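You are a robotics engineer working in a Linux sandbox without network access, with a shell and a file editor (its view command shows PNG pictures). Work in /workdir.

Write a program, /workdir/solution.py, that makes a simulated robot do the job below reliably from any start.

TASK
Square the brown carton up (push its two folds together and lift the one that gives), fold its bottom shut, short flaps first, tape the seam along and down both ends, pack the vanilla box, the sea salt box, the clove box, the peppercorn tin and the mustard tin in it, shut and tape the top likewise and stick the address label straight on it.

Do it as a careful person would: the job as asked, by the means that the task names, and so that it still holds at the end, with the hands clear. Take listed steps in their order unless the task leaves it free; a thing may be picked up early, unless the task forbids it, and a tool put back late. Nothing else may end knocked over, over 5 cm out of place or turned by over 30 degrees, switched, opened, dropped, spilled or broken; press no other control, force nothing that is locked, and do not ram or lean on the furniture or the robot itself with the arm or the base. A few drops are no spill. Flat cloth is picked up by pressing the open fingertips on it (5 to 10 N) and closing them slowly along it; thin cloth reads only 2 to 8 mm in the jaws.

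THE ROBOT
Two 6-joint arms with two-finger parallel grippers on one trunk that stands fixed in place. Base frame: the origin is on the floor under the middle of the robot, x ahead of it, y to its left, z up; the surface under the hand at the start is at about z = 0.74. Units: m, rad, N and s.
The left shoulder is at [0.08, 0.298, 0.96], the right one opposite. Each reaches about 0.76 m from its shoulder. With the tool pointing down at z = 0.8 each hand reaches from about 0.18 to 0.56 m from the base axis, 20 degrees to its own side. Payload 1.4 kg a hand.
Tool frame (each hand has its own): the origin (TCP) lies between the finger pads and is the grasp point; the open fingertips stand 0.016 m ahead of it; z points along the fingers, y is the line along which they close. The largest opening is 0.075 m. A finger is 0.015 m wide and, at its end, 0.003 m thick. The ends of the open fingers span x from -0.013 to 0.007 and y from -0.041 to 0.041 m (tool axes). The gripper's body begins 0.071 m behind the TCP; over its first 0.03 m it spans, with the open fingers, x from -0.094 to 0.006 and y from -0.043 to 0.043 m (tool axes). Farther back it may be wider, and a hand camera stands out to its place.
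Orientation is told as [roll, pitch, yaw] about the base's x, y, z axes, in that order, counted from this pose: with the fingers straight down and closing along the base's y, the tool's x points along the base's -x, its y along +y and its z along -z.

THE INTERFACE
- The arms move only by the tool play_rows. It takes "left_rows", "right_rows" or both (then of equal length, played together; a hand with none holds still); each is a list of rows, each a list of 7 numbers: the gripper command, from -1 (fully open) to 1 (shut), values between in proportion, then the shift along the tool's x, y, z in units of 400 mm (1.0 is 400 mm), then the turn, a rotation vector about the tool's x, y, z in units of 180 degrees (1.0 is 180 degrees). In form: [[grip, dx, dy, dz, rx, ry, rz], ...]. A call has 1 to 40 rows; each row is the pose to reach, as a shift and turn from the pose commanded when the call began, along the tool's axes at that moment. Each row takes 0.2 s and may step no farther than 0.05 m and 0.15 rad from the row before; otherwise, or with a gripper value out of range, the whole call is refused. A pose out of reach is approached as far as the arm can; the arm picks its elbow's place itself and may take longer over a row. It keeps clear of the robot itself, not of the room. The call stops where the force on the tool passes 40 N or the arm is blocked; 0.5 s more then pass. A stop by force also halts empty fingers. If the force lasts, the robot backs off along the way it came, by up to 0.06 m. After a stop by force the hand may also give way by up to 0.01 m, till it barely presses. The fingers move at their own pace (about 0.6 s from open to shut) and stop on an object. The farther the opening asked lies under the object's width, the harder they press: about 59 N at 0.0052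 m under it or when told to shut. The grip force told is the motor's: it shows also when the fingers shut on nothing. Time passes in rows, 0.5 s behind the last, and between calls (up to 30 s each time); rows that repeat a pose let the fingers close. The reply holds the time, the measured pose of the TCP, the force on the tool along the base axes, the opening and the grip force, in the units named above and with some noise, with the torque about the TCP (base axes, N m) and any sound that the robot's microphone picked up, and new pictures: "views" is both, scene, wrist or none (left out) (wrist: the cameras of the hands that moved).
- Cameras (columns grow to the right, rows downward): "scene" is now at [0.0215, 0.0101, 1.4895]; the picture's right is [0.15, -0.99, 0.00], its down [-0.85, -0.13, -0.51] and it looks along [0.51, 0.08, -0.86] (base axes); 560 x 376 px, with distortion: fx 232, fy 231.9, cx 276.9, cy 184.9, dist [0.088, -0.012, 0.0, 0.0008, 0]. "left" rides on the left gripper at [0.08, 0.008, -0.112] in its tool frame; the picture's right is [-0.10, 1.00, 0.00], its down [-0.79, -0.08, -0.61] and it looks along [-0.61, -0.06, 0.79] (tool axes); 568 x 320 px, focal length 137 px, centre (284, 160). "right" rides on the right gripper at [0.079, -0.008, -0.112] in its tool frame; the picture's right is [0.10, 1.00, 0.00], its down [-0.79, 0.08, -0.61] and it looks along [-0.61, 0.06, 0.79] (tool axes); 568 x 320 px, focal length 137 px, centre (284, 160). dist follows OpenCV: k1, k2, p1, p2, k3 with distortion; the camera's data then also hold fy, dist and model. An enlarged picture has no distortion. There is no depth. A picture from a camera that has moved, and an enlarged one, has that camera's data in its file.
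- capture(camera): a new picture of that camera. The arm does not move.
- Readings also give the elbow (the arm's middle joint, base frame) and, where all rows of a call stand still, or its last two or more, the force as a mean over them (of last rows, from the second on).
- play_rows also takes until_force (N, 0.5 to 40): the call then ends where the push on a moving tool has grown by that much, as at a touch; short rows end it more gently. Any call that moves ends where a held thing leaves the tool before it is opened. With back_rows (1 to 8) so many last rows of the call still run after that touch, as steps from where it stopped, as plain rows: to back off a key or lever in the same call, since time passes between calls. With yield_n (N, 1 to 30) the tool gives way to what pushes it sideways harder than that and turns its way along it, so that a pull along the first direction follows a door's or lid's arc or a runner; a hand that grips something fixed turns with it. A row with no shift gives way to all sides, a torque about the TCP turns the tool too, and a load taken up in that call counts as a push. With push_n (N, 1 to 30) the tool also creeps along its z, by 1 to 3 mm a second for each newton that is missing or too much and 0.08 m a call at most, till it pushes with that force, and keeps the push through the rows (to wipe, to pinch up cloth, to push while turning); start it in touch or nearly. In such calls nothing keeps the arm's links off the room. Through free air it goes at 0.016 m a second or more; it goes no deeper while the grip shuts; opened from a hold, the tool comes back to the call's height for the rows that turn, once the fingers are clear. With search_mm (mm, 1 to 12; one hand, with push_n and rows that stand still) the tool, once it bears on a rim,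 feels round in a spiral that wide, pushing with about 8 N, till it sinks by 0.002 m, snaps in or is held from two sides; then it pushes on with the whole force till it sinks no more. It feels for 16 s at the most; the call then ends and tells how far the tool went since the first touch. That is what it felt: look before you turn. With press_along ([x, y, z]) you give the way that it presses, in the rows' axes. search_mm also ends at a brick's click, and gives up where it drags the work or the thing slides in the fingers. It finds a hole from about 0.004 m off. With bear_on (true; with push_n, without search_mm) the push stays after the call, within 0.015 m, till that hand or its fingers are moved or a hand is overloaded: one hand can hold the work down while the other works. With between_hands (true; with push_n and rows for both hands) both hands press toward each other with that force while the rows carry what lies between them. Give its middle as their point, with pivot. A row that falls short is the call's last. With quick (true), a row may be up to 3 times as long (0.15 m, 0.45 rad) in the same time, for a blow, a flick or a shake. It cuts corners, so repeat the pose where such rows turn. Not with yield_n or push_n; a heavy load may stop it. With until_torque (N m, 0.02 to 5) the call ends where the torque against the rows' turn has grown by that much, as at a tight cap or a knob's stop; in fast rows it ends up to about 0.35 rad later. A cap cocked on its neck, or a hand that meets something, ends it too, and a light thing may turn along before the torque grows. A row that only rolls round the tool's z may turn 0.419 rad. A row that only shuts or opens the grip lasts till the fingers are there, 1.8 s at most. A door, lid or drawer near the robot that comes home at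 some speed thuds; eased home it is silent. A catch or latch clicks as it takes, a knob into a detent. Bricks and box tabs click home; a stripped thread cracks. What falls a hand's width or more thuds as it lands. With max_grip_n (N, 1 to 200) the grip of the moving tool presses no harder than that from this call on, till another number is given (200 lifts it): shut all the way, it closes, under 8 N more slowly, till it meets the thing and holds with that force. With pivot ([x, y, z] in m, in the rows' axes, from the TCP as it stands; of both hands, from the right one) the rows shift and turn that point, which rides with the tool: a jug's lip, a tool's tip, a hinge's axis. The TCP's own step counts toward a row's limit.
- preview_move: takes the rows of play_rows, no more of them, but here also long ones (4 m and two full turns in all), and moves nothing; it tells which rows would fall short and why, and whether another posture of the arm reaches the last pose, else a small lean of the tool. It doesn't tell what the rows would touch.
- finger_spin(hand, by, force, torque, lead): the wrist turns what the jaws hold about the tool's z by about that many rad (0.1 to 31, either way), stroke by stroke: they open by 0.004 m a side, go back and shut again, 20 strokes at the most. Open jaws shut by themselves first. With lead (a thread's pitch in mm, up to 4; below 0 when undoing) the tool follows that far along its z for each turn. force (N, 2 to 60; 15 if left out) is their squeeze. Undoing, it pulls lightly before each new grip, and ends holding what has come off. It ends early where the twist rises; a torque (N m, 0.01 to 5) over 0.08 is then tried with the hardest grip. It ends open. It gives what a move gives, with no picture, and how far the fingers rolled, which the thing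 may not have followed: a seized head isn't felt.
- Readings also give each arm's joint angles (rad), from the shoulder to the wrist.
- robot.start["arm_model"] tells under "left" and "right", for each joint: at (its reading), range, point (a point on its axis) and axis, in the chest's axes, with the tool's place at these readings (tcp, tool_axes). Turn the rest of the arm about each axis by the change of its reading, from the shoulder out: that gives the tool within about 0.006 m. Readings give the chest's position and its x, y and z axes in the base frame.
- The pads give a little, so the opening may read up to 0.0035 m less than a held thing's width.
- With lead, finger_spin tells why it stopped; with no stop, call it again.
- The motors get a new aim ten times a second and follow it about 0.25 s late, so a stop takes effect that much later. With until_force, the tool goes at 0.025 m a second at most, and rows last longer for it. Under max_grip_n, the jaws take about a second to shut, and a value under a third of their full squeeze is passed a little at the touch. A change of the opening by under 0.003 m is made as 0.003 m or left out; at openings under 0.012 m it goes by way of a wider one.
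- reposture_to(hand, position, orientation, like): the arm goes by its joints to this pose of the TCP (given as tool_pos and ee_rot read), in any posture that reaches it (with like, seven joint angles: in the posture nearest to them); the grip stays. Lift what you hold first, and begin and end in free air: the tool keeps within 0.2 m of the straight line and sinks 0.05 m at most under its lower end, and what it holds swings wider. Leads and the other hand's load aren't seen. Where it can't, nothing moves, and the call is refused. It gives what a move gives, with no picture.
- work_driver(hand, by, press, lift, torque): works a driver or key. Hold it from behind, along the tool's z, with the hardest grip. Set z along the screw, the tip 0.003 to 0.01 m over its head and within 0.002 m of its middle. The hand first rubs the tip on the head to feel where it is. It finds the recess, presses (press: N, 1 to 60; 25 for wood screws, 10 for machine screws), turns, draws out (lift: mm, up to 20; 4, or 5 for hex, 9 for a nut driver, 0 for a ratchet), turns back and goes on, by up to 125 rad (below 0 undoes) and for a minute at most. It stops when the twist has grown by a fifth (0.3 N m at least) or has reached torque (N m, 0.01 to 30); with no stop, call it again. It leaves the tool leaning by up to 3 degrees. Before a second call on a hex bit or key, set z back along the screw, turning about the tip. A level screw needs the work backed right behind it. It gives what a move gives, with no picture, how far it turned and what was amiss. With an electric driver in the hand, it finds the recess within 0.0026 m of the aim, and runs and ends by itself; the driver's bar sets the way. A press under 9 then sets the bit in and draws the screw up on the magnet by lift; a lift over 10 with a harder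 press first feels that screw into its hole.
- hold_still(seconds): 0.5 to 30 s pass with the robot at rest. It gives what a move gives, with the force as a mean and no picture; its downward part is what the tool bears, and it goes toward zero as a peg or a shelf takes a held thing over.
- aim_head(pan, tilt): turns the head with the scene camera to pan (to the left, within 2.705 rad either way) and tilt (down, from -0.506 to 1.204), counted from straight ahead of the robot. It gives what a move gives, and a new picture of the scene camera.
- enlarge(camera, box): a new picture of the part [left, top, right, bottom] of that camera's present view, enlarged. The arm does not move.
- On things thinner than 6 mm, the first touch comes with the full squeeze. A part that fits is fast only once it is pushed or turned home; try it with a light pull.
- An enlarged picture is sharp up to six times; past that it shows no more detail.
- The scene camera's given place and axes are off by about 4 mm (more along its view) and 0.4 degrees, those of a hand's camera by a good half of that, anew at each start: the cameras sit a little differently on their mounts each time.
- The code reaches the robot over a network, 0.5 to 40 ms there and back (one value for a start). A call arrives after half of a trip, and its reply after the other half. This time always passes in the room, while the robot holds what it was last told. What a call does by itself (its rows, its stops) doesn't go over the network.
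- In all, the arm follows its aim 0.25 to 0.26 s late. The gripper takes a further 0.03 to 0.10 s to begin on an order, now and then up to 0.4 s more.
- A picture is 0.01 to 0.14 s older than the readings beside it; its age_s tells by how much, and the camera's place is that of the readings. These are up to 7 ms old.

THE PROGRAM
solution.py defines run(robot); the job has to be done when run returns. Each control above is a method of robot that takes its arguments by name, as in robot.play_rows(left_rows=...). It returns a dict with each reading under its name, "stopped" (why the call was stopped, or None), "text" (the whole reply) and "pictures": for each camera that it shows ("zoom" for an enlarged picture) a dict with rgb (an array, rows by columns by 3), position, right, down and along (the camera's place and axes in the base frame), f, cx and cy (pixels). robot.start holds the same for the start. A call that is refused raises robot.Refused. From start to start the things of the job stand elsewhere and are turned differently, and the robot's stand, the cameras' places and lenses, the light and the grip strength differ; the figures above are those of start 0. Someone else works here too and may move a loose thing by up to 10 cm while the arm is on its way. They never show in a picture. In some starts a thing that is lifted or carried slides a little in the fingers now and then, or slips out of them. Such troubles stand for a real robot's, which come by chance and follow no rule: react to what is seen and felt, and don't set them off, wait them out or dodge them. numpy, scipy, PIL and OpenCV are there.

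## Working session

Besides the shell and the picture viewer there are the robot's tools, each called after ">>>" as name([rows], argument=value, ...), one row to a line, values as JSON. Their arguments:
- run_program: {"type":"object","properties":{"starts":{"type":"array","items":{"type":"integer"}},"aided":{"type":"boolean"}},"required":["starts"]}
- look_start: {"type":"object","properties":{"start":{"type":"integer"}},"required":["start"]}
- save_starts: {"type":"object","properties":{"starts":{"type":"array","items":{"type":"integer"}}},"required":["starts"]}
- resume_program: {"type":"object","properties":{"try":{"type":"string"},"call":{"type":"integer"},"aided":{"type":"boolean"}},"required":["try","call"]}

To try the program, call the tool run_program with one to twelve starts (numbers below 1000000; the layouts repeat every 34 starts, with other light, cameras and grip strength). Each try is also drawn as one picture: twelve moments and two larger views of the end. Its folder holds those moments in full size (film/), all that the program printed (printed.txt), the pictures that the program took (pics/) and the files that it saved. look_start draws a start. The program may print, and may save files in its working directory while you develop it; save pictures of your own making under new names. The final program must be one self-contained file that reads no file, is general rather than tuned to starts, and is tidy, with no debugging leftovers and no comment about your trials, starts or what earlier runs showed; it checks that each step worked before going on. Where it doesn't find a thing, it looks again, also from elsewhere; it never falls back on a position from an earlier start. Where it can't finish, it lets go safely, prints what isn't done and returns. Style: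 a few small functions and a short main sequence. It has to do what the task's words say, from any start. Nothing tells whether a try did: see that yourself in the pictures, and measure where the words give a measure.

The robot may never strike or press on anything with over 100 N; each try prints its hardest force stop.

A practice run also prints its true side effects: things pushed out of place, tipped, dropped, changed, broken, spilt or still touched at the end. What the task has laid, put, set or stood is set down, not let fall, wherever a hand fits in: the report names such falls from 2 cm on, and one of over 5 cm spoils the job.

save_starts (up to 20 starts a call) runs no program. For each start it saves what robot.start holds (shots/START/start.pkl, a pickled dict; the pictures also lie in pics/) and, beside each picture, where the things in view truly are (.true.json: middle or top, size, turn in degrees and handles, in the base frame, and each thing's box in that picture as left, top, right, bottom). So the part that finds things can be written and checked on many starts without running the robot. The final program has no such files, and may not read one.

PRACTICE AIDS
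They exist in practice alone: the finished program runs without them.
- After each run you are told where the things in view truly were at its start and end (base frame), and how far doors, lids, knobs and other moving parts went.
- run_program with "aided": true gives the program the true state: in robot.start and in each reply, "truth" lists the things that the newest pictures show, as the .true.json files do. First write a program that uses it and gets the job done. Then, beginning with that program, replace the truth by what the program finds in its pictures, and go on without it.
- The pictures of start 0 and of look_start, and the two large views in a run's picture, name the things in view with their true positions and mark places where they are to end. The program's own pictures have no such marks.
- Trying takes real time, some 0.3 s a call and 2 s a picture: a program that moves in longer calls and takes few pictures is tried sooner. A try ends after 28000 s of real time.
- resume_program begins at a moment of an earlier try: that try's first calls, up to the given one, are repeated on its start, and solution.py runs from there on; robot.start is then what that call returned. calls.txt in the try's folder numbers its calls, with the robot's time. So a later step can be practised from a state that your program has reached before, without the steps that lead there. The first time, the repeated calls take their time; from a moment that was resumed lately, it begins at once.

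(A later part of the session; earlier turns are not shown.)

```bash
cd /workdir && cat src/i_flaps.py && cat mv.sh top.sh tape.sh
```

```text
# ---------------------------------------------------------------- the flaps

FAR, LEFT, NEAR, RIGHT = range(4)


def short_wall(hand):
    return LEFT if hand.sign > 0 else RIGHT


def flap_angle(carton, wall, point):
    """How far a high flap is bent in if a point lies on its outer face."""
    hinge, inward = carton.flap(wall, 0, 0.003, 0)
    return wrap(np.arctan2((point - hinge) @ inward, (point - hinge)[2]) / DEG - 60) + 60


def fold_short_flaps(bench, depth, seconds):
    """Bend both short flaps well past level and hold them there, so that they spring back to about level."""
    carton, routes = bench.carton, {}
    if carton.braced():
        steer(bench, bench.site)
    else:
        roll_over(bench, True)
    F = carton.frame()[1]
    for hand in bench.hands:
        hand.tip, wall, points = vec(0, 0, 0.016), short_wall(hand), []
        first = min(carton.high[wall], 70)
        for angle, off in [(first, 0.025), *[(angle, 0.004) for angle in np.linspace(first, depth, 20)]]:
            place, inward = carton.flap(wall, angle, off, 0.058)
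            lean = np.interp(angle, [-30, 10, 90, 130, 150], [58, 45, 40, 32, 27])
            points.append(way(place, F @ attitude(-90 * hand.sign, lean), push=inward * np.clip(angle / 35, 0, 3.5)))
        routes[hand] = suited(hand, points, 0.03, fixtures(bench), (-10, 0, 10), (0, 5))
    bench.approach({hand: dict(route[0], opening=0.03) for hand, route in routes.items()})
    bench.move({hand: route[1:-2] for hand, route in routes.items()}, 0.08)
    bench.track({hand: route[-2:] + route[-1:] for hand, route in routes.items()}, 3.0)
    bent = min(flap_angle(carton, short_wall(hand), hand.pose()[0]) for hand in routes)
    bench.wait(seconds)
    bench.move({hand: [way(point['p'], point['R'], push=np.zeros(3)) for point in route[:8:-2]] + [way(carton.at(0, 0.07 * hand.sign, 0.15))]
                for hand, route in routes.items()}, 0.1)
    carton.high[[LEFT, RIGHT]] = 0.63 * bent - 4
    if bent < depth - 20:
        raise Failed('the short flaps did not go in')


def spread_short_flaps(bench):
    """Bend the short flaps outward, to let the hand in."""
    carton, routes = steer(bench, bench.site), {}
    for hand in bench.hands:
        hand.tip, wall = vec(0, 0, 0.016), short_wall(hand)
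        inside, axes = carton.flap(wall, carton.high[wall], -0.028)[0], carton.frame()[1] @ attitude(0, 25)
        points = [way(inside + 0.035 * Z, axes), way(inside, axes)]
        for angle in np.linspace(carton.high[wall], -62, 9):
            place, inward = carton.flap(wall, angle, -0.006)
            points.append(way(place, axes, push=inward * np.clip(angle / 15, -3, 0)))
        routes[hand] = suited(hand, points, SHUT, fixtures(bench) + [beyond(hand, carton.place[1])], range(-30, 31, 15), (-10, 0, 10))
    bench.approach({hand: dict(route[0], opening=SHUT) for hand, route in routes.items()})
    bench.move({hand: route[1:] for hand, route in routes.items()}, 0.06)
    bench.wait(10)
    bench.move({hand: [way(point['p'], push=np.zeros(3)) for point in route[:2:-1] + route[:1]] for hand, route in routes.items()}, 0.1)
    carton.high[[LEFT, RIGHT]] = -32
    if bench.see_carton(flaps=12).high[[LEFT, RIGHT]].max() > -15:
        raise Failed('the short flaps did not stay spread')


def see_long_flaps(bench):
    """Look how far the long flaps are bent in, whatever was last done to them."""
    _, left, _, right = bench.carton.high
    doubts = [vec(far, left, near, right) for far, near in ((0, 0), (15, 0), (15, 15), (54, 0), (54, 25), (54, 54))]
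    return bench.see_carton(flaps=8, doubts=doubts).high[[FAR, NEAR]]


def long_flap_route(bench, hand):
    """Waypoints on which a hand folds its long flap: one in front of it, then one every 8.5 degrees from 5 to 90.
    It pushes level while the carton stands on its flaps, and well downward once it stands on its bottom."""
    carton, points, firm = bench.carton, [], bench.carton.low.min() > 60
    hand.tip, wall = FINGERTIP, FAR if hand is bench.left else NEAR
    opening = SHUT if wall == FAR else OPEN
    for i, angle in enumerate([min(carton.high[wall], 0), *np.linspace(5, 90, 11)]):
        off = 0.03 if i == 0 else np.interp(angle, [0, 45, 90], [0.008, 0.004, 0.002]) if wall == FAR else 0.003
        place, inward = carton.flap(wall, angle, off, np.interp(angle, [0, 30, 90], [0.062, 0.064, 0.056]) + firm * (0.003 if wall == FAR else -0.005))
        push = 1.1 * carton.flap(wall, min(angle + 25, 90), 0)[1] if firm else inward * vec(1, 1, min(1, angle / 60))
        if wall == FAR:
            axes = attitude(-87, 59 + firm * np.interp(angle, [50, 90], [13, 0]))
        else:
            axes = carton.frame()[1] @ attitude(0, np.interp(angle, [10, 55], [48, 60]))
        points.append(way(place, axes, push=np.clip(angle / 4, 0, 5) * push, opening=opening))
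    return suited(hand, points, opening, fixtures(bench), range(-12, 13, 6) if wall == FAR else [0], range(-10, 11, 5))


def pressed_shut(bench, hand, force):
    """Press a long flap down, and feel that it lies level."""
    bench.move({hand: way(push=-force * Z)})
    if hand.pose()[0][2] > bench.carton.at(0, 0, HEIGHT / 2 + 0.016)[2] or hand.lag() > 0.03:
        raise Failed('a long flap did not close')
    bench.carton.high[FAR if hand is bench.left else NEAR] = 54


def fold_together(bench, routes):
    """Fold both long flaps at once, which does not push the carton sideways."""
    bench.approach({hand: route[0] for hand, route in routes.items()})
    bench.track({hand: route[1:] for hand, route in routes.items()}, give_up=0.03)
    bench.move({hand: way(push=-6.5 * Z) for hand in routes})


def cover_short_flaps(bench, routes):
    """Fold the far flap halfway while the open right hand keeps the short flaps down, and follow the carton if it slides.
    That hand goes down nearly upright to pass the near flap's edge, and then leans back from the left one."""
    (left, right), carton = bench.hands, bench.carton
    F, far = carton.frame()[1], routes[left]
    over = lambda z, lean, force=0, x=-0.032: way(carton.at(x, 0, 0.05 + z), F @ attitude(0, lean), push=-force * Z)
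    plug = suited(right, [over(0.06, 14), over(0.018, 14), over(-0.012, 14, 5), over(-0.012, 14, 5), over(-0.012, 27, 5),
                          over(0.02, 27), over(0.04, 27), over(0.1, 27, x=-0.05)], OPEN, fixtures(bench), leans=(0, 3, 6))
    bench.approach({right: dict(plug[0], opening=OPEN), left: far[0]})
    bench.move({right: plug[1]}, 0.06)
    bench.track({right: plug[2:5]}, 6.0, np.diag([0, 0, 1.0]))
    if right.pose()[0][2] > plug[4]['p'][2] + 0.011:
        raise Failed('the short flaps do not go down')
    bench.track({left: far[1:8]}, 6.0, np.diag([1.0, 1, 0]), 0.03)
    for _ in range(3):
        if left.pose()[0][2] > far[7]['p'][2] + 0.001:
            carton.place = carton.place - 0.008 * F @ X
            for point in plug + far + routes[right]:
                point['p'] = point['p'] - 0.008 * F @ X
            bench.move({left: way(far[7]['p'], push=left.push - F @ X), right: way(plug[4]['p'])})
    bench.move({left: way(left.pose()[0], push=F @ vec(-2.5, 0, -5))})
    bench.move({right: plug[5:] + [way(carton.at(-0.11, 0, 0.16), routes[right][0]['R']), routes[right][0]]}, 0.09)
    bench.settle(right)


def fold_in_turn(bench, routes):
    """Fold the far flap, and then the near one while the left hand holds the carton down."""
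    (left, right), covered = bench.hands, bench.carton.high[FAR] > 40
    if covered:
        bench.approach({hand: route[0] for hand, route in routes.items()})
    else:
        cover_short_flaps(bench, routes)
    bench.track({left: routes[left][1 if covered else 8:]}, give_up=0.03)
    pressed_shut(bench, left, 11)
    bench.track({right: routes[right][1:]}, give_up=0.03)


def fold_long_flaps(bench):
    """Fold both long flaps over the short ones, and hold them till their creases have set."""
    carton = steer(bench, bench.slant)
    routes = {hand: long_flap_route(bench, hand) for hand in bench.hands[::-1]}
    try:
        (fold_in_turn if carton.low.min() > 60 else fold_together)(bench, routes)
        for hand in routes:
            pressed_shut(bench, hand, 6.5)
        bench.wait(30)
    finally:
        bench.move({hand: [way(hand.pose()[0], push=np.zeros(3))] + [way(point['p']) for point in route[-2:5:-2] if point['p'][2] > hand.pose()[0][2]]
                    + [way(carton.at(0.07 * hand.sign, 0, 0.15))] for hand, route in routes.items()}, 0.1)
        angles = see_long_flaps(bench)
    if angles.min() < 35:
        raise Failed('the long flaps sprang open')


def shut_flaps(bench, depth, seconds):
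    """Fold the short flaps, unless the long ones already stand over them, and then the long ones."""
    if bench.carton.high[[FAR, NEAR]].max() < 10:
        fold_short_flaps(bench, depth, seconds)
    fold_long_flaps(bench)
#!/bin/bash
# mv.sh run start from to
awk -v a=$3 -v b=$4 '{k=substr($1,2)+0; if(k>=a&&k<=b)print}' runs/$1_start$2/moves.txt | sed 's/up.z //; s/sh9[0-9.]* //; s/TRUE/T/; s/ rows//; s/  */ /g; s/\[ /[/g; s/ \]/]/g; s/0\././g' | if [ "$5" = top ]; then sed 's/bot [^ ]* //'; else sed 's/top [^ ]*//'; fi
#!/bin/bash
# top.sh run start [k]: moves of the k-th fold_in_turn
n=$(grep "^ *#[0-9]* [0-9]*s fold_in_turn" runs/$1_start$2/log.txt | sed -n "${3:-1}p" | sed 's/ *#\([0-9]*\) .*/\1/'); m=$(grep "end fold_in_turn" runs/$1_start$2/log.txt | sed -n "${3:-1}p" | sed 's/ *#\([0-9]*\) .*/\1/')
./mv.sh $1 $2 $((n+4)) $m top | sed 's/ w[0-9]*//g; s/[LR]\[[^]]*\] //g; s/ [0-9]*s [0-9]* / /; s/tilt0 //'
#!/bin/bash
# tape.sh run start k
n=$(grep "^ *#[0-9]* [0-9]*s start_strip" runs/$1_start$2/log.txt | sed -n "${3:-1}p" | sed 's/ *#\([0-9]*\) .*/\1/'); m=$(grep "end finish_strip" runs/$1_start$2/log.txt | sed 's/ *#\([0-9]*\) .*/\1/' | awk -v n=$n '$1>n' | head -1)
( ./mv.sh $1 $2 $((n+8)) $m | sed 's/ w[0-9]*//g; s/L\[[^]]*\] //g; s/ [0-9]*s [0-9]* / /; s/tilt0 //; s/bot.*//'; grep "heard" runs/$1_start$2/log.txt | sed 's/^ *//' | awk -v a=$n -v b=$m '{k=substr($1,2)+0; if(k>=a&&k<=b)print $1,"~",$4,$5,$6}' ) | sort -s -k1,1 | awk '{if($2=="~"){printf "   << %s %s %s",$3,$4,$5} else printf "\n%s",$0}'; echo
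```

```bash
cd /workdir && cat src/h_carton.py src/e_bench.py
```

```text
# ---------------------------------------------------------------- moving and squaring the carton

FINGERTIP = vec(0.004, 0, 0.016)
AT_FOLD = {'left': (vec(0.004, -0.003, 0.016), rx(-33) @ attitude(0, 15), SHUT), 'right': (vec(0.004, 0.0075, 0.016), rx(38) @ attitude(0, 15), 0.009)}
OFF_FOLD = vec(0.004, 0.13, 0.02)
FLAT_RIM = np.vstack([grid(np.linspace(-0.126, 0.126, 13), (-0.255, 0.105), [0]), grid((-0.126, 0.126), np.linspace(-0.255, 0.105, 19), [0])])


def fixtures(bench):
    """What has to stay where it is, as obstacles."""
    return bench.boxes(bench.carton, *bench.items)


def choose_site(bench):
    """Choose where the carton is worked on, in easy reach and clear of the feeder, the leaflet and the table's edge."""
    spots = grid(np.arange(0.39, 0.47, 0.005), np.arange(-0.02, 0.13, 0.005), [0.8])
    room = np.min([distance(spots, box) for box in fixtures(bench)[1:]], 0)
    score = np.minimum(room - 0.24, 0) + np.minimum(bench.inside(spots) - 0.11, 0) - 0.3 * np.linalg.norm(spots[:, :2] - (0.425, 0), axis=1)
    bench.site = vec(*spots[score.argmax(), :2], 0)


def site_zone(bench):
    return upright(bench.site[0] + 0.015, bench.site[1], (0.36, 0.4, 0.1), TABLE)


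def fold(angle):
    """Where the right fold is when the carton has opened by an angle, from the middle of the wall that it lies on."""
    return vec(0, -LENGTH / 2 - WIDTH * np.cos(angle * DEG), 0.002 + WIDTH * np.sin(angle * DEG))


def flat_room(bench, places):
    """The gap that the flat carton leaves to the fixtures at some places."""
    rims = (places * vec(1, 1, 0) + (TABLE + 0.005) * Z)[..., None, :] + FLAT_RIM @ np.swapaxes(rz(places[..., 2]), -1, -2)
    return np.min([distance(rims, box).min(-1) for box in fixtures(bench)[1:]], 0)


def rate_squaring(bench, places):
    """How good some places of the flat carton are for squaring it; under zero they will not do."""
    origins, frames = places * vec(1, 1, 0) + TABLE * Z, rz(places[:, 2])
    scores = [100 * flat_room(bench, places), 100 * bench.inside(origins + frames @ fold(0)) - 3, 100 * bench.inside(origins) - 7]
    for hand, path in zip(bench.hands, ([vec(0, 0.117, 0.002), OFF_FOLD], [fold(2) - 0.012 * Y, fold(45), fold(90), fold(135)])):
        hand.tip, axes, opening = AT_FOLD[hand.side]
        tips = origins[:, None] + np.array(path) @ np.swapaxes(frames, 1, 2)
        scores.append(rate(hand, tips, (frames @ axes)[:, None], opening, fixtures(bench)[1:]) - 2.0)
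    lifting = bench.right.solve(origins + frames @ vec(-0.018, -0.12, 0.118), frames @ ry(-68) @ attitude(90, 52, 180))[1]
    return np.min(scores + [10 * lifting], 0)


def slide_path(start, via, goal):
    """Places of the flat carton on the way from start by via to goal; its middle moves in straight lines."""
    middle = lambda place, sign: place + sign * apply(rz(place[..., 2]), WIDTH / 2 * Y)
    t = np.linspace(0, 1, 7)[:, None]
    a, b, c = (middle(place, -1)[..., None, :] for place in np.broadcast_arrays(start, via, goal))
    return middle(np.concatenate([a + t * (b - a), b + t[1:] * (c - b)], -2), 1)


def plan_slide(bench):
    """The way of the flat carton to a place where it can be squared, as a list of places."""
    start = bench.carton.place
    places = np.vstack([start, grid(np.arange(0.36, 0.51, 0.02), np.arange(-0.04, 0.25, 0.02), range(-30, 31, 10))])
    effort = np.linalg.norm((places - start) * vec(1, 1, 0.002), axis=1) + np.linalg.norm((places - bench.site) * vec(1, 1, 0.003), axis=1)
    goal = places[(np.minimum(rate_squaring(bench, places), 1.2) - 3 * effort + 0.3 * (places == start).all(1)).argmax()]
    detours = grid(np.arange(-0.09, 0.1, 0.03), np.arange(-0.09, 0.1, 0.03), vec(-0.4, 0, 0.4) * (goal - start)[2])
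    paths = slide_path(start, slide_path(start, start, goal)[9] + detours, goal)
    room = np.minimum(flat_room(bench, paths), np.minimum(0.012, flat_room(bench, start) + np.linspace(0, 0.04, 13)))
    support = bench.inside(paths - apply(rz(paths[..., 2]), WIDTH / 2 * Y)).min(1)
    return paths[(room.sum(1) + np.minimum(support - 0.07, 0) - 0.05 * np.linalg.norm(detours * vec(1, 1, 0.001), axis=1)).argmax()]


def squaring_zone(bench):
    """Where the flat carton and the hands will pass, as boxes."""
    path = plan_slide(bench)
    flat = lambda place, y, size: block(vec(*place[:2], TABLE) + rz(place[2]) @ (y * Y), rz(place[2]), size)
    return [flat(place, -0.075, (0.27, 0.38, 0.1)) for place in path[1:]] + [flat(path[-1], 0.06, (0.28, 0.24, 0.1)), site_zone(bench)]


def slide(bench, path):
    """Slide the flat carton along some places with a fingertip of each hand."""
    middles = path * vec(1, 1, 0) - apply(rz(path[:, 2]), WIDTH / 2 * Y) + (TABLE + 0.008) * Z
    turns, back = rz(path[:, 2] - path[:, 2].mean()), np.clip(0.43 - middles[:, 0].mean(), -0.03, 0.03)
    routes = {}
    for hand in bench.hands:
        hand.tip = FINGERTIP
        points = [way(p, attitude(-45 * hand.sign, 30), push=-6 * Z) for p in middles + turns @ vec(back, 0.095 * hand.sign, 0)]
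        routes[hand] = suited(hand, points, SHUT, bench.boxes(bench.carton)[1:] + [beyond(hand, middles[:, 1].mean())], range(-75, 76, 15), range(-24, 9, 8))
    bench.approach({hand: way(route[0]['p'] + 0.04 * Z, route[0]['R'], opening=SHUT) for hand, route in routes.items()})
    bench.move({hand: [way(route[0]['p']), dict(route[0], rows=3)] for hand, route in routes.items()}, 0.06)
    bench.track({hand: route[1:] + route[-1:] for hand, route in routes.items()}, 6.0, np.diag([1.0, 1, 0]))
    bench.move({hand: [way(hand.pose()[0], push=np.zeros(3)), way(hand.pose()[0] + 0.06 * Z)] for hand in routes}, 0.08)


def lay_out(bench):
    """Bring the flat carton to where both hands get at its folds."""
    for _ in range(8):
        carton = bench.see_carton(0.5, 0.01)
        path = plan_slide(bench)
        if np.linalg.norm((path[-1] - carton.place) * vec(1, 1, 0.002)) < 0.03 and rate_squaring(bench, carton.place[None])[0] > 0:
            return
        within = (np.abs(path - carton.place) < vec(0.15, 0.15, 36)).all(1)
        path = path[:max(2, within.cumprod().sum())]
        slide(bench, path[np.unique(np.linspace(0, len(path) - 1, 5).round().astype(int))])
        carton.place = path[-1]
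    raise Failed('the flat carton does not slide into place')


def on_table(carton, point):
    return carton.at(*point - (BOARD + WIDTH / 2) * Z)


def meet_folds(bench, start):
    """Set a fingertip behind the left fold and push the carton against it with another. Gives how far that one lies off its fold."""
    (left, right), carton = bench.hands, bench.carton
    F = carton.frame()[1]
    outside = {left: on_table(carton, vec(0.004, LENGTH / 2 + 0.008, 0.002)), right: on_table(carton, fold(start) + vec(0.004, -0.012, 0))}
    for hand in outside:
        hand.tip = AT_FOLD[hand.side][0]
    bench.approach({hand: way(outside[hand] + 0.025 * Z, F @ AT_FOLD[hand.side][1], opening=AT_FOLD[hand.side][2]) for hand in outside})
    bench.move({hand: way(outside[hand], push=-1.5 * Z * (hand is left or start < 8)) for hand in outside}, 0.05)
    raised = (right.pose()[0] - outside[right])[2] + 0.001
    carton.place = carton.place + F @ vec(0, (left.pose()[0] - outside[left]) @ F @ Y + 0.011, 0)
    end = on_table(carton, fold(start)) + raised * Z
    bench.move({right: [way(outside[right] + raised * Z, push=np.zeros(3)), way(end), way(push=F @ (4 * Y))]}, 0.03)
    bench.move({left: way(push=F @ vec(0, -6, -2)), right: way(push=F @ (6 * Y))})
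    return raised * Z + F @ Y * ((right.pose()[0] - end) @ F @ Y)


def open_tube(bench, start, force):
    """Push the folds together and lift the right one till the carton is square."""
    (left, right), carton = bench.hands, bench.carton
    offset, F = meet_folds(bench, start), carton.frame()[1]
    apart = lambda: np.linalg.norm(left.pose()[0] - right.pose()[0])
    chord = lambda angle: np.linalg.norm(fold(angle) - vec(0, LENGTH / 2, 0.002))

    def bend(angles, force):
        pushes = [F @ rx(-angle) @ vec(0, np.interp(angle, [20, 40, 60], [force, min(force, 7), 3.5]), 1.5) for angle in angles]
        bench.move({right: [way(on_table(carton, fold(angle)) + offset, push=push) for angle, push in zip(angles, pushes)],
                    left: [way(push=-push * vec(1, 1, 0) - 2 * Z) for push in pushes]}, 0.05)

    slack = apart() - chord(start)
    if start < 40:
        bend([start + 3, *np.arange(start + 3, 44, 3), 44], force)
        if abs(apart() - chord(44) - slack) > 0.013:
            bend([30, 20, 10, 3], 3)
            raise Failed('the folds did not give')
    bend(np.arange(np.clip(start, 44, 86) + 4, 93, 4), force)


def square_up(bench, forces):
    """Open the carton and bend it well past square, so that it springs back to square."""
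    (left, right), carton = bench.hands, bench.carton
    if bench.see_carton(25, 0.01 if carton.shear > 170 else 3).shear > 170:
        carton.shear = 178.0
        lay_out(bench)
    open_tube(bench, 180 - carton.shear, next(forces))
    F, carton.shear = carton.frame()[1], 88.0
    bench.move({left: [way(push=np.zeros(3)), way(on_table(carton, OFF_FOLD))]})
    bench.park(left)
    press = lambda angle, force: way(on_table(carton, fold(angle)), push=force * F @ vec(0, 0.2 - np.cos(angle * DEG), -np.sin(angle * DEG)))
    bench.move({right: [press(angle, 4) for angle in range(96, 137, 4)]})
    bench.wait(30)
    bench.move({right: [press(angle, 1) for angle in range(130, 105, -4)]})
    bench.move({right: [way(on_table(carton, fold(100) + 0.012 * Z), push=np.zeros(3)), way(on_table(carton, fold(90) + vec(0, -0.07, 0.04)))]}, 0.05)
    if abs(bench.see_carton(25).shear - 90) > 8:
        raise Failed('the carton does not stay square')


def lifting_route(bench, hand, middles, frames):
    """Waypoints on which two fingertips go to an end wall, go along with the carton and leave it.
    Their pads grip only while the fingers stand within 40 degrees of square to the wall."""
    hand.tip, t = vec(0.005, 0, 0.016), np.clip(np.linspace(-1 / 3, 4 / 3, 11), 0, 1)
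    near, up = (0.035, 0.018) if bench.carton.standing else (0.022, 0.038)
    away = np.outer([1] + [0] * 9 + [1], (0, 0.02 * hand.sign, 0.012))
    places = middles + frames @ vec(-near, 0.1085 * hand.sign, up) + away
    g = grid((15, 30, *range(40, 81, 5)), (26, 32, 38), (26, 32, 38, 48, 58)[:3 + 2 * bench.carton.braced()], (0, 8))
    axes = frames @ ry(-g[:, :1] - g[:, 3:] * (t - 0.5)) @ attitude(-90 * hand.sign, 90 - g[:, 1:2] - t ** 3 * (g[:, 2:3] - g[:, 1:2]), 180)
    score = rate(hand, np.broadcast_to(places, axes.shape[:-1]), axes, 0.05, bench.boxes(bench.carton)) - (((g - (55, 32, 32, 0)) / (50, 40, 16, 10)) ** 2).sum(1)
    return [way(p, R, push=-9 * hand.sign * frame @ Y) for p, R, frame in zip(places, axes[score.argmax()], frames)]


def lift_to_site(bench, after, angle):
    """Take the carton between both hands by its ends, turn its near side up by an angle and set it down as it is to be after."""
    carton, t = bench.carton, np.linspace(0, 1, 7)
    (start, F), end = carton.frame(), after.frame()[0]
    frames = np.array([F] * 2 + list(rz((1 - t) * carton.place[2]) @ ry(angle * t)) + [ry(angle)] * 2)
    lowest = ((np.vstack(carton.solids()).reshape(-1, 3) - start) @ F @ frames[2:-2, 2].T).min(0)
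    middles = np.array([start] * 2 + [vec(*(start + k * (end - start))[:2], TABLE + 0.02 - z) for k, z in zip(t, lowest)] + [end] * 2)
    routes = {hand: lifting_route(bench, hand, middles, frames) for hand in bench.hands}
    bench.approach({hand: dict(route[0], opening=0.05) for hand, route in routes.items()})
    bench.move({hand: [way(route[1]['p']), dict(route[1], rows=3)] for hand, route in routes.items()}, 0.05)
    if abs(np.linalg.norm(bench.left.pose()[0] - bench.right.pose()[0]) - 0.217) > 0.018:
        raise Failed('the hands did not get the carton between them')
    bench.move({hand: route[2:-2] for hand, route in routes.items()}, 0.1)
    before = carton.but(place=after.place)
    vars(carton).update(vars(after))
    bench.move({hand: [route[-2], way(push=route[-2]['push'] - Z, rows=2), way(push=np.zeros(3)), way(route[-1]['p'])] for hand, route in routes.items()}, 0.05)
    try:
        bench.see_carton()
    except Failed:
        vars(carton).update(vars(before))
        raise


def roll_over(bench, standing):
    """Turn the carton's near side up, so that it stands if it lay and lies if it stood."""
    carton = bench.see_carton()
    if (np.abs(carton.place - bench.site) > vec(0.025, 0.035, 10)).any():
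        lift_to_site(bench, carton.but(place=bench.site), 0)
    if carton.standing != standing:
        low, high = (carton.low, carton.high) if carton.standing else (np.where(carton.high > 60, 90.0, 0.0), np.zeros(4))
        lift_to_site(bench, carton.but(place=bench.site, standing=standing, low=low, high=high, shear=90.0), 90)


def spin(bench, goal, sides):
    """Turn the standing carton on the table between fingertips, at its ends or at its long sides, where the open right hand keeps it in line."""
    carton, routes = bench.carton, {}
    start, above = carton.place, 0.02 if carton.low.min() < 60 else 0.03
    for hand in bench.hands:
        hand.tip, points, lining = FINGERTIP, [], sides and hand is bench.right
        for t, gap in [(0, 0.025), *[(t, 0) for t in np.linspace(0, 1, 7)], (1, 0.025)]:
            place = start + t * (goal - start)
            (middle, F), yaw = carton.frame(place), place[2]
            out = hand.sign * F @ (X if sides else Y)
            if hand is bench.left:
                axes = attitude(-92 if sides else 0.9 * yaw - 90, 58)
            else:
                axes = attitude(yaw, 58) if sides else attitude(80 + 0.14 * yaw, 62, 0.35 * yaw)
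            points.append(way(middle + out * ((WIDTH if sides else LENGTH) / 2 + BOARD + gap) + above * Z, axes, push=-(5 + 2 * sides) * out, opening=OPEN * lining))
        routes[hand] = suited(hand, points, OPEN * lining, bench.boxes(carton), [0] if lining else range(-20, 21, 10), range(-18, 13, 6))
    bench.approach({hand: route[0] for hand, route in routes.items()})
    bench.move({hand: [way(route[1]['p']), dict(route[1], rows=3)] for hand, route in routes.items()}, 0.05)
    bench.move({hand: route[2:-1] for hand, route in routes.items()}, 0.08)
    carton.place = goal + vec(0, 0, (start - goal)[2] * (0 if sides else 0.2))
    bench.move({hand: [way(push=np.zeros(3)), way(route[-1]['p'])] for hand, route in routes.items()}, 0.05)


def steer(bench, goal):
    """Bring the standing carton to a place, and see it there."""
    for _ in range(6):
        now = bench.see_carton().place
        if (np.abs(now - goal) < vec(0.018, 0.018, 6)).all():
            return bench.carton
        sides = now[2] > (33 if goal[2] > 45 else 50)
        yaw = max(goal[2], 38) if sides else min(1.15 * goal[2] - 0.15 * now[2], 52)
        part = np.clip((yaw - now[2]) / (goal[2] - now[2]), 0, 1) if abs(goal[2] - now[2]) > 15 else 1
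        spin(bench, vec(*(now + part * (goal - now))[:2], yaw), sides)
    raise Failed('the carton does not turn into place')


# ---------------------------------------------------------------- the robot at its bench

DECK = [prism(block(vec(0, 0, 0.7), np.eye(3), (0.34, 0.9, 0.39)))]


class Bench(Body):
    """The robot with its cameras, and what it knows of the table."""

    def __init__(self, robot):
        super().__init__(robot)
        self.carton, self.items, self.gun, self.label, self.leaflet = Carton(), items(), tape_gun(), label_on_feeder(), leaflet()
        self.errors = {camera: np.zeros(6) for camera in ('scene', 'left', 'right')}
        self.eyes = {h.side: View(robot.start['pictures'][h.side]).carried(h.told(h.q), (np.zeros(3), np.eye(3))) for h in self.hands}
        self.scene, self.cast, self.packed, self.held = None, 1.0, [], {}
        self.low, self.high = vec(0.19, -0.8), vec(0.9, 0.8)
        self.site = self.slant = self.gun_home = self.gun_rest = None

    def things(self, *but):
        return [t for t in (self.leaflet, self.carton, self.gun, self.label, *self.items) if t.place is not None and t not in but]

    def boxes(self, *but):
        """The table and what is on it, as obstacles."""
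        return [upright(0.6, 0, (1.2, 2, 0.1), TABLE - 0.104)] + [box for thing in self.things(*but) for box in thing.boxes()]

    def inside(self, points):
        """How far points lie inside the edges of the table."""
        return np.minimum(points[..., :2] - self.low, self.high - points[..., :2]).min(-1)

    def travel(self, hand, point, boxes=None, speed=0.25):
        """Bring a hand through free air to a waypoint."""
        target, margin = (point['q'], 0) if 'q' in point else hand.solve(point['p'], point['R'])
        if margin < -0.01:
            raise Failed('the %s hand cannot reach %s' % (hand.side, point['p'].round(3)))
        opening = point.get('opening', hand.opening)
        boxes = (self.boxes() if boxes is None else boxes) + arm_boxes(self.hands[hand is self.left]) + TRUNK
        for last in (False, True):
            path = route(hand, target, boxes, max(opening, hand.opening))
            try:
                return self.move({hand: [way(q=q, opening=opening, push=np.zeros(3)) for q in path]}, speed)
            except Stopped:
                if last or len(hand.load):
                    raise

    def approach(self, points, boxes=None):
        """Bring hands to waypoints, one after the other, and exactly there."""
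        for hand, point in points.items():
            self.travel(hand, point, boxes)
        self.settle(*points)

    def park(self, *hands, wide=False):
        """Take hands to their own sides, out of the view of the carton or, if wide, of the whole table."""
        for hand in hands or self.hands:
            hand.tip = np.zeros(3)
            place = vec(0.25, 0.45 * hand.sign, 1.1) if wide else vec(0.32, 0.31 * hand.sign, 1.04)
            if np.linalg.norm(hand.pose(hand.goal)[0] - place) > 0.02:
                self.travel(hand, way(place, attitude(hand.sign * (30 if wide else -15), 45)))

    def unhidden(self, view):
        """A view without what the robot itself hides."""
        for hand in self.hands:
            centres, radii = arm_spheres(hand, hand.q, hand.width)
            apart = np.linalg.norm(centres - view.place, axis=1) > radii + 0.06
            apart[len(radii) - len(hand.load):] = False
            view = view.behind(centres[apart], radii[apart] + 0.006)
        return view.without(DECK)

    def zoom(self, points):
        """An enlarged scene picture that holds these points."""
        pixels, size = self.scene.moved(self.errors['scene']).project(points.reshape(-1, 3)), vec(*self.scene.free.shape[::-1])
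        low, high = np.nanmin(pixels, 0), np.nanmax(pixels, 0)
        half = size * np.clip(((high - low) / size).max(), 1 / 6, 1) / 2
        middle = np.clip((low + high) / 2, half, size - half)
        reply = self.robot.enlarge(camera='scene', box=np.concatenate([middle - half, middle + half]).round().astype(int).tolist())
        return self.unhidden(View(reply['pictures']['zoom'], self.cast).moved(self.errors['scene']))

    def close_up(self, thing, margin=0.04):
        """An enlarged scene picture of a thing alone."""
        corners = np.vstack([solid.reshape(-1, 3) for solid in thing.outline()])
        return self.alone(self.zoom(corners[:, None] + margin * grid((-1, 1), (-1, 1), [0])), thing)

    def glance(self, hand):
        """A picture from a hand's camera."""
        view = View(self.robot.capture(camera=hand.side)['pictures'][hand.side], self.cast)
        return self.unhidden(view.carried(hand.told(hand.q), forward(hand.base, hand.q)[:2]).moved(self.errors[hand.side]))

    def alone(self, view, thing):
        """A view without the other things."""
        return view.without([solid for other in self.things(thing, *self.packed) for solid in other.outline()], 1)

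    def views(self, side):
        """Views of the table: its half on one side, the other half, all of it, and what the hands see."""
        self.park(*[hand for hand in self.hands if not hand.push.any() and not len(hand.load)], wide=True)
        for xs, ys in [((0.2, 0.78), (-0.17, 0.62)), ((0.22, 0.85), (-0.68, -0.02))][::side] + [((0.18, 0.95), (-0.7, 0.7))]:
            yield self.zoom(grid(xs, ys, [0.76]))
        for hand in self.hands[::side]:
            if not hand.push.any() and not len(hand.load):
                self.travel(hand, way(vec(0.42, 0.28 * hand.sign, 1.04), attitude(0, 50)))
                view = self.glance(hand)
                self.park(hand, wide=True)
                yield view

    def seek(self, things, side):
        """Look over the table for some things, beginning on one side (1 is left), till each is found."""
        sure = {thing: 0.0 for thing in things}
        for count, view in enumerate(self.views(side)):
            for thing in things:
                place, quality = thing.find(self.alone(view, thing), self.low, self.high) if sure[thing] < 0.55 else (None, 0)
                if quality > max(sure[thing], thing.least):
                    thing.place, sure[thing] = place, quality
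            if min(sure.values()) > (0 if count else 0.55):
                return
        raise Lost('cannot find the ' + ' and the '.join(thing.name for thing in things if not sure[thing]))

    def sight(self, hand, thing):
        """Place a thing exactly with a hand's camera, and tell whether it is where it was thought to be."""
        view = self.alone(self.glance(hand), thing)
        image = thing.image(view, thing.place)
        place, met = thing.fit(view, image, thing.place)
        there = (met > 0.4 or met > 0.15 and view.contrast(image, thing.solids(place)) > 0.45) and np.linalg.norm(place[:2] - thing.place[:2]) < 0.02
        if there:
            thing.place = place
        return there

    @staticmethod
    def measure_carton(view, carton, shear, flaps):
        """Fit a carton to a view, with its shear and high flaps free by so many degrees; gives it and how well it fits."""
        shaped = lambda n: carton.but(place=n[:3], shear=n[3], low=n[4:8], high=n[8:])
        model = lambda n: [(view, shaped(n).solids())]
        guess = np.concatenate([carton.place, [carton.shear], carton.low, carton.high])
        spread = np.concatenate([(0.02, 0.02, 10, shear), np.where((carton.low > 60) | (carton.shear > 170), 0.01, 2.5), np.full(4, flaps)])
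        rough, _ = match(model, [carton.image(view, carton.place)], guess, spread, (0.03, 0.025, 0.02, 0.012, 0.008))
        numbers, met = match(model, [np.sqrt(np.maximum(warmth(view), 0.01))], guess, spread, (0.005, 0.004, 0.004), rough)
        return shaped(numbers), met[0]

    def see_carton(self, shear=None, flaps=4.0, doubts=()):
        """Take the hands away and look where the carton is and how it is bent; doubts are other angles that its high flaps may have."""
        def look():
            view = self.close_up(carton)
            fits = [self.measure_carton(view, carton.but(high=high), shear or (1.5 if carton.braced() else 8), flaps) for high in (carton.high, *doubts)]
            return max(fits, key=lambda fit: fit[1] + 0.04 * (fit is fits[0]))

        self.park()
        carton = self.carton
        measured, met = look()
        if met < 0.6:
            carton.yaws = carton.place[2] + np.arange(-48, 49, 6)
            self.seek([carton], 1)
            measured, met = look()
        if met < 0.55:
            raise Failed('the carton does not look as it should')
        carton.place, carton.shear, carton.high = measured.place, measured.shear, measured.high
        return carton
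```

```bash
cd /workdir && cat src/l_main.py; ./mv.sh 064 88 366 380 top; ls runs/064_start88/film runs/064_start88/pics | head -40
```

```text
# ---------------------------------------------------------------- the job

def clear_hands(bench, hands):
    """Stop pushing and take empty hands away, whichever of them can go first."""
    nudges = [{hand: way(hand.pose()[0] + 0.012 * vec(0, hand.sign, 1))} for hand in hands]
    for routes in [{hand: way(q=hand.q, push=np.zeros(3)) for hand in hands}] + nudges:
        with contextlib.suppress(Failed):
            bench.move(routes)
    for hand in hands:
        with contextlib.suppress(Failed):
            bench.park(hand)
    bench.park(*hands)


def let_go(bench, keep=False):
    """Set down what is held and clear the hands; if keep, the left hand and the gun stay as they are."""
    for hand, held in list(bench.held.items()):
        bench.move({hand: way(opening=SHUT, rows=6)})
        if hand.width < 0.008:
            if isinstance(held, Grip) and bench.carton.standing and distance(hand.pose()[0] * vec(1, 1, 0), upright(*bench.carton.place[:2], (WIDTH, LENGTH, 0))) < 0.001:
                bench.packed.append(held.thing)
            hand.load, hand.mass = np.zeros((0, 4)), 0.0
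            del bench.held[hand]
        elif isinstance(held, Grip):
            boxes, held.width = bench.boxes(held.thing), hand.width
            points = held.setting(*free_spots(bench, hand, held.thing, [site_zone(bench)]), boxes, hand.base)[1]
            bench.approach({hand: points[0]}, boxes)
            lay(bench, held, points[1], held.width + 0.02, points[:1])
        elif not keep:
            lay_gun(bench, bench.gun_rest if held is TAPING else bench.gun.place, 0.08)
    hands = [hand for hand in bench.hands[keep:] if hand not in bench.held]
    if hands:
        clear_hands(bench, hands)


def insist(bench, step, *details, keep=False):
    """Do a step; where it goes wrong, let go, look for the thing that it is about, and try again."""
    for attempt in range(5):
        try:
            if attempt:
                let_go(bench, keep)
                if details and isinstance(details[0], Thing) and details[0] not in bench.packed and bench.right not in bench.held:
                    bench.seek(details[:1], 1 if details[0] in bench.items else -1)
            return step(bench, *details)
        except Failed as trouble:
            if attempt == 4:
                raise
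            print('Trying again:', trouble)


def prepare(bench):
    insist(bench, survey)
    insist(bench, calibrate, np.random.default_rng(0))
    choose_site(bench)
    choose_slant(bench)
    choose_gun_rest(bench)
    make_room(bench, squaring_zone(bench))


def square_carton(bench):
    insist(bench, square_up, itertools.cycle((18, 22, 25)))
    insist(bench, roll_over, True)


def shut_bottom(bench):
    insist(bench, shut_flaps, 150, 60)


def tape_carton(bench):
    insist(bench, tape_seam)


def pack_goods(bench):
    insist(bench, steer, bench.site)
    insist(bench, roll_over, False)
    insist(bench, roll_over, True)
    insist(bench, spread_short_flaps)
    for thing in bench.items:
        insist(bench, pack, thing)


def shut_top(bench):
    insist(bench, shut_flaps, 132, 30)


def put_gun_back(bench):
    insist(bench, carry_gun, bench.gun, bench.gun_home)


def label_carton(bench):
    insist(bench, steer, choose_labelling_place(bench))
    stick_label(bench, insist(bench, fetch_label, bench.label, iter((0, 0.003, -0.003, 0.006, 0))))


STEPS = [('looking over the table', prepare), ('squaring the carton', square_carton), ('shutting its bottom', shut_bottom),
         ('taping its bottom', tape_carton), ('packing it', pack_goods), ('shutting its top', shut_top), ('taping its top', tape_carton),
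         ('putting the tape gun back', put_gun_back), ('sticking the label on', label_carton)]


def run(robot):
    bench, steps = Bench(robot), list(STEPS)
    try:
        while steps:
            steps[0][1](bench)
            steps.pop(0)
    except (Failed, robot.Refused) as trouble:
        print('Stopped: %s. Not done: %s.' % (trouble, ', '.join(name for name, _ in steps)))
    try:
        let_go(bench)
    except (Failed, robot.Refused) as trouble:
        print('The hands are not clear: %s.' % trouble)
#366 948s 6 L[.41 .114 .823] e[2 2 1] w0 R[.382 -.105 .825] e[-2 -1 2] w0 F[-2 5 0] F[-4 -9 4] T[.407 .001 .792] y-6.1 tilt0 top ?,-14,3,-18
#367 950s 6 L[.424 .112 .823] e[1 3 1] w0 R[.421 -.11 .824] e[-6 -1 2] w0 F[1 10 4] F[-4 -6 1] T[.434 -.001 .793] y.0 tilt0 top ?,-14,3,-17
#368 952s 5 L[.425 .136 .824] e[3 2 2] w0 R[.428 -.134 .823] e[1 -1 1] w0 F[-2 0 -1] F[-4 0 1] T[.434 -.001 .793] y.1 tilt0 top 0,-21,3,-22
#369 955s 12 L[.322 .307 1.045] e[2 -3 5] w0 R[.428 -.134 .823] e[1 -1 1] w0 F[2 -2 2] F[-2 1 1] T[.434 -.001 .793] y.1 tilt0 top 0,?,3,-22
#370 958s 11 L[.322 .308 1.045] e[2 -2 5] w0 R[.321 -.309 1.044] e[1 1 4] w0 F[2 -1 2] F[1 0 0] T[.434 -.001 .793] y.1 tilt0 top 0,-21,3,-22
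#372 961s 13 L[.424 .15 .886] e[1 0 1] w30 R[.332 -.306 1.033] e[1 1 4] w0 F[-6 -1 0] F[2 0 1] T[.434 -.001 .793] y.1 tilt0 top 0,-21,3,?
#373 964s 13 L[.424 .15 .886] e[1 0 1] w30 R[.423 -.148 .884] e[0 1 0] w30 F[-2 -1 0] F[-5 2 1] T[.434 -.001 .793] y.1 tilt0 top 0,-21,3,-22
#374 965s 2 L[.424 .149 .885] e[1 -1 0] w30 R[.422 -.148 .884] e[-1 0 0] w30 F[2 1 1] F[-4 1 -1] T[.434 -.001 .793] y.1 tilt0 top 0,-21,3,-22
#376 970s 1 L[.417 .119 .872] e[3 -1 -1] w30 R[.419 -.117 .875] e[2 1 0] w30 F[-3 4 4] F[-7 -4 2] T[.435 -.002 .792] y.5 tilt0 top 0,2,3,2
#377 971s 1 L[.418 .126 .877] e[3 -6 -8] w30 R[.419 -.117 .875] e[2 2 0] w30 F[0 -1 -2] F[-4 -3 2] T[.435 -.002 .792] y.5 tilt0 top 0,-2,3,2
#378 972s 1 L[.418 .126 .877] e[3 -6 -8] w30 R[.42 -.126 .88] e[3 5 -8] w30 F[-2 1 -3] F[2 0 -1] T[.435 -.002 .793] y.5 tilt0 top 0,-3,3,-3
#379 974s 12 L[.322 .304 1.027] e[2 -6 -13] w30 R[.42 -.126 .88] e[3 5 -8] w30 F[2 0 3] F[2 0 0] T[.435 -.002 .792] y.4 tilt0 top 0,?,3,-3
#380 978s 12 L[.322 .304 1.026] e[2 -6 -14] w30 R[.322 -.308 1.028] e[2 2 -12] w30 F[1 0 1] F[0 1 0] T[.435 -.002 .792] y.5 tilt0 top 0,-7,3,-7
runs/064_start88/film:
00_0s.png
01_20s.png
02_62s.png
03_115s.png
04_145s.png
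05_209s.png
06_317s.png
07_410s.png
08_524s.png
09_649s.png
10_912s.png
11_1058s.png

runs/064_start88/pics:
000_left.json
000_left.png
000_right.json
000_right.png
000_scene.json
000_scene.png
005_scene.json
005_scene.png
006_zoom.json
006_zoom.png
008_zoom.json
008_zoom.png
009_zoom.json
009_zoom.png
010_zoom.json
010_zoom.png
011_zoom.json
011_zoom.png
013_zoom.json
013_zoom.png
014_zoom.json
014_zoom.png
016_left.json
016_left.png
019_left.json
```

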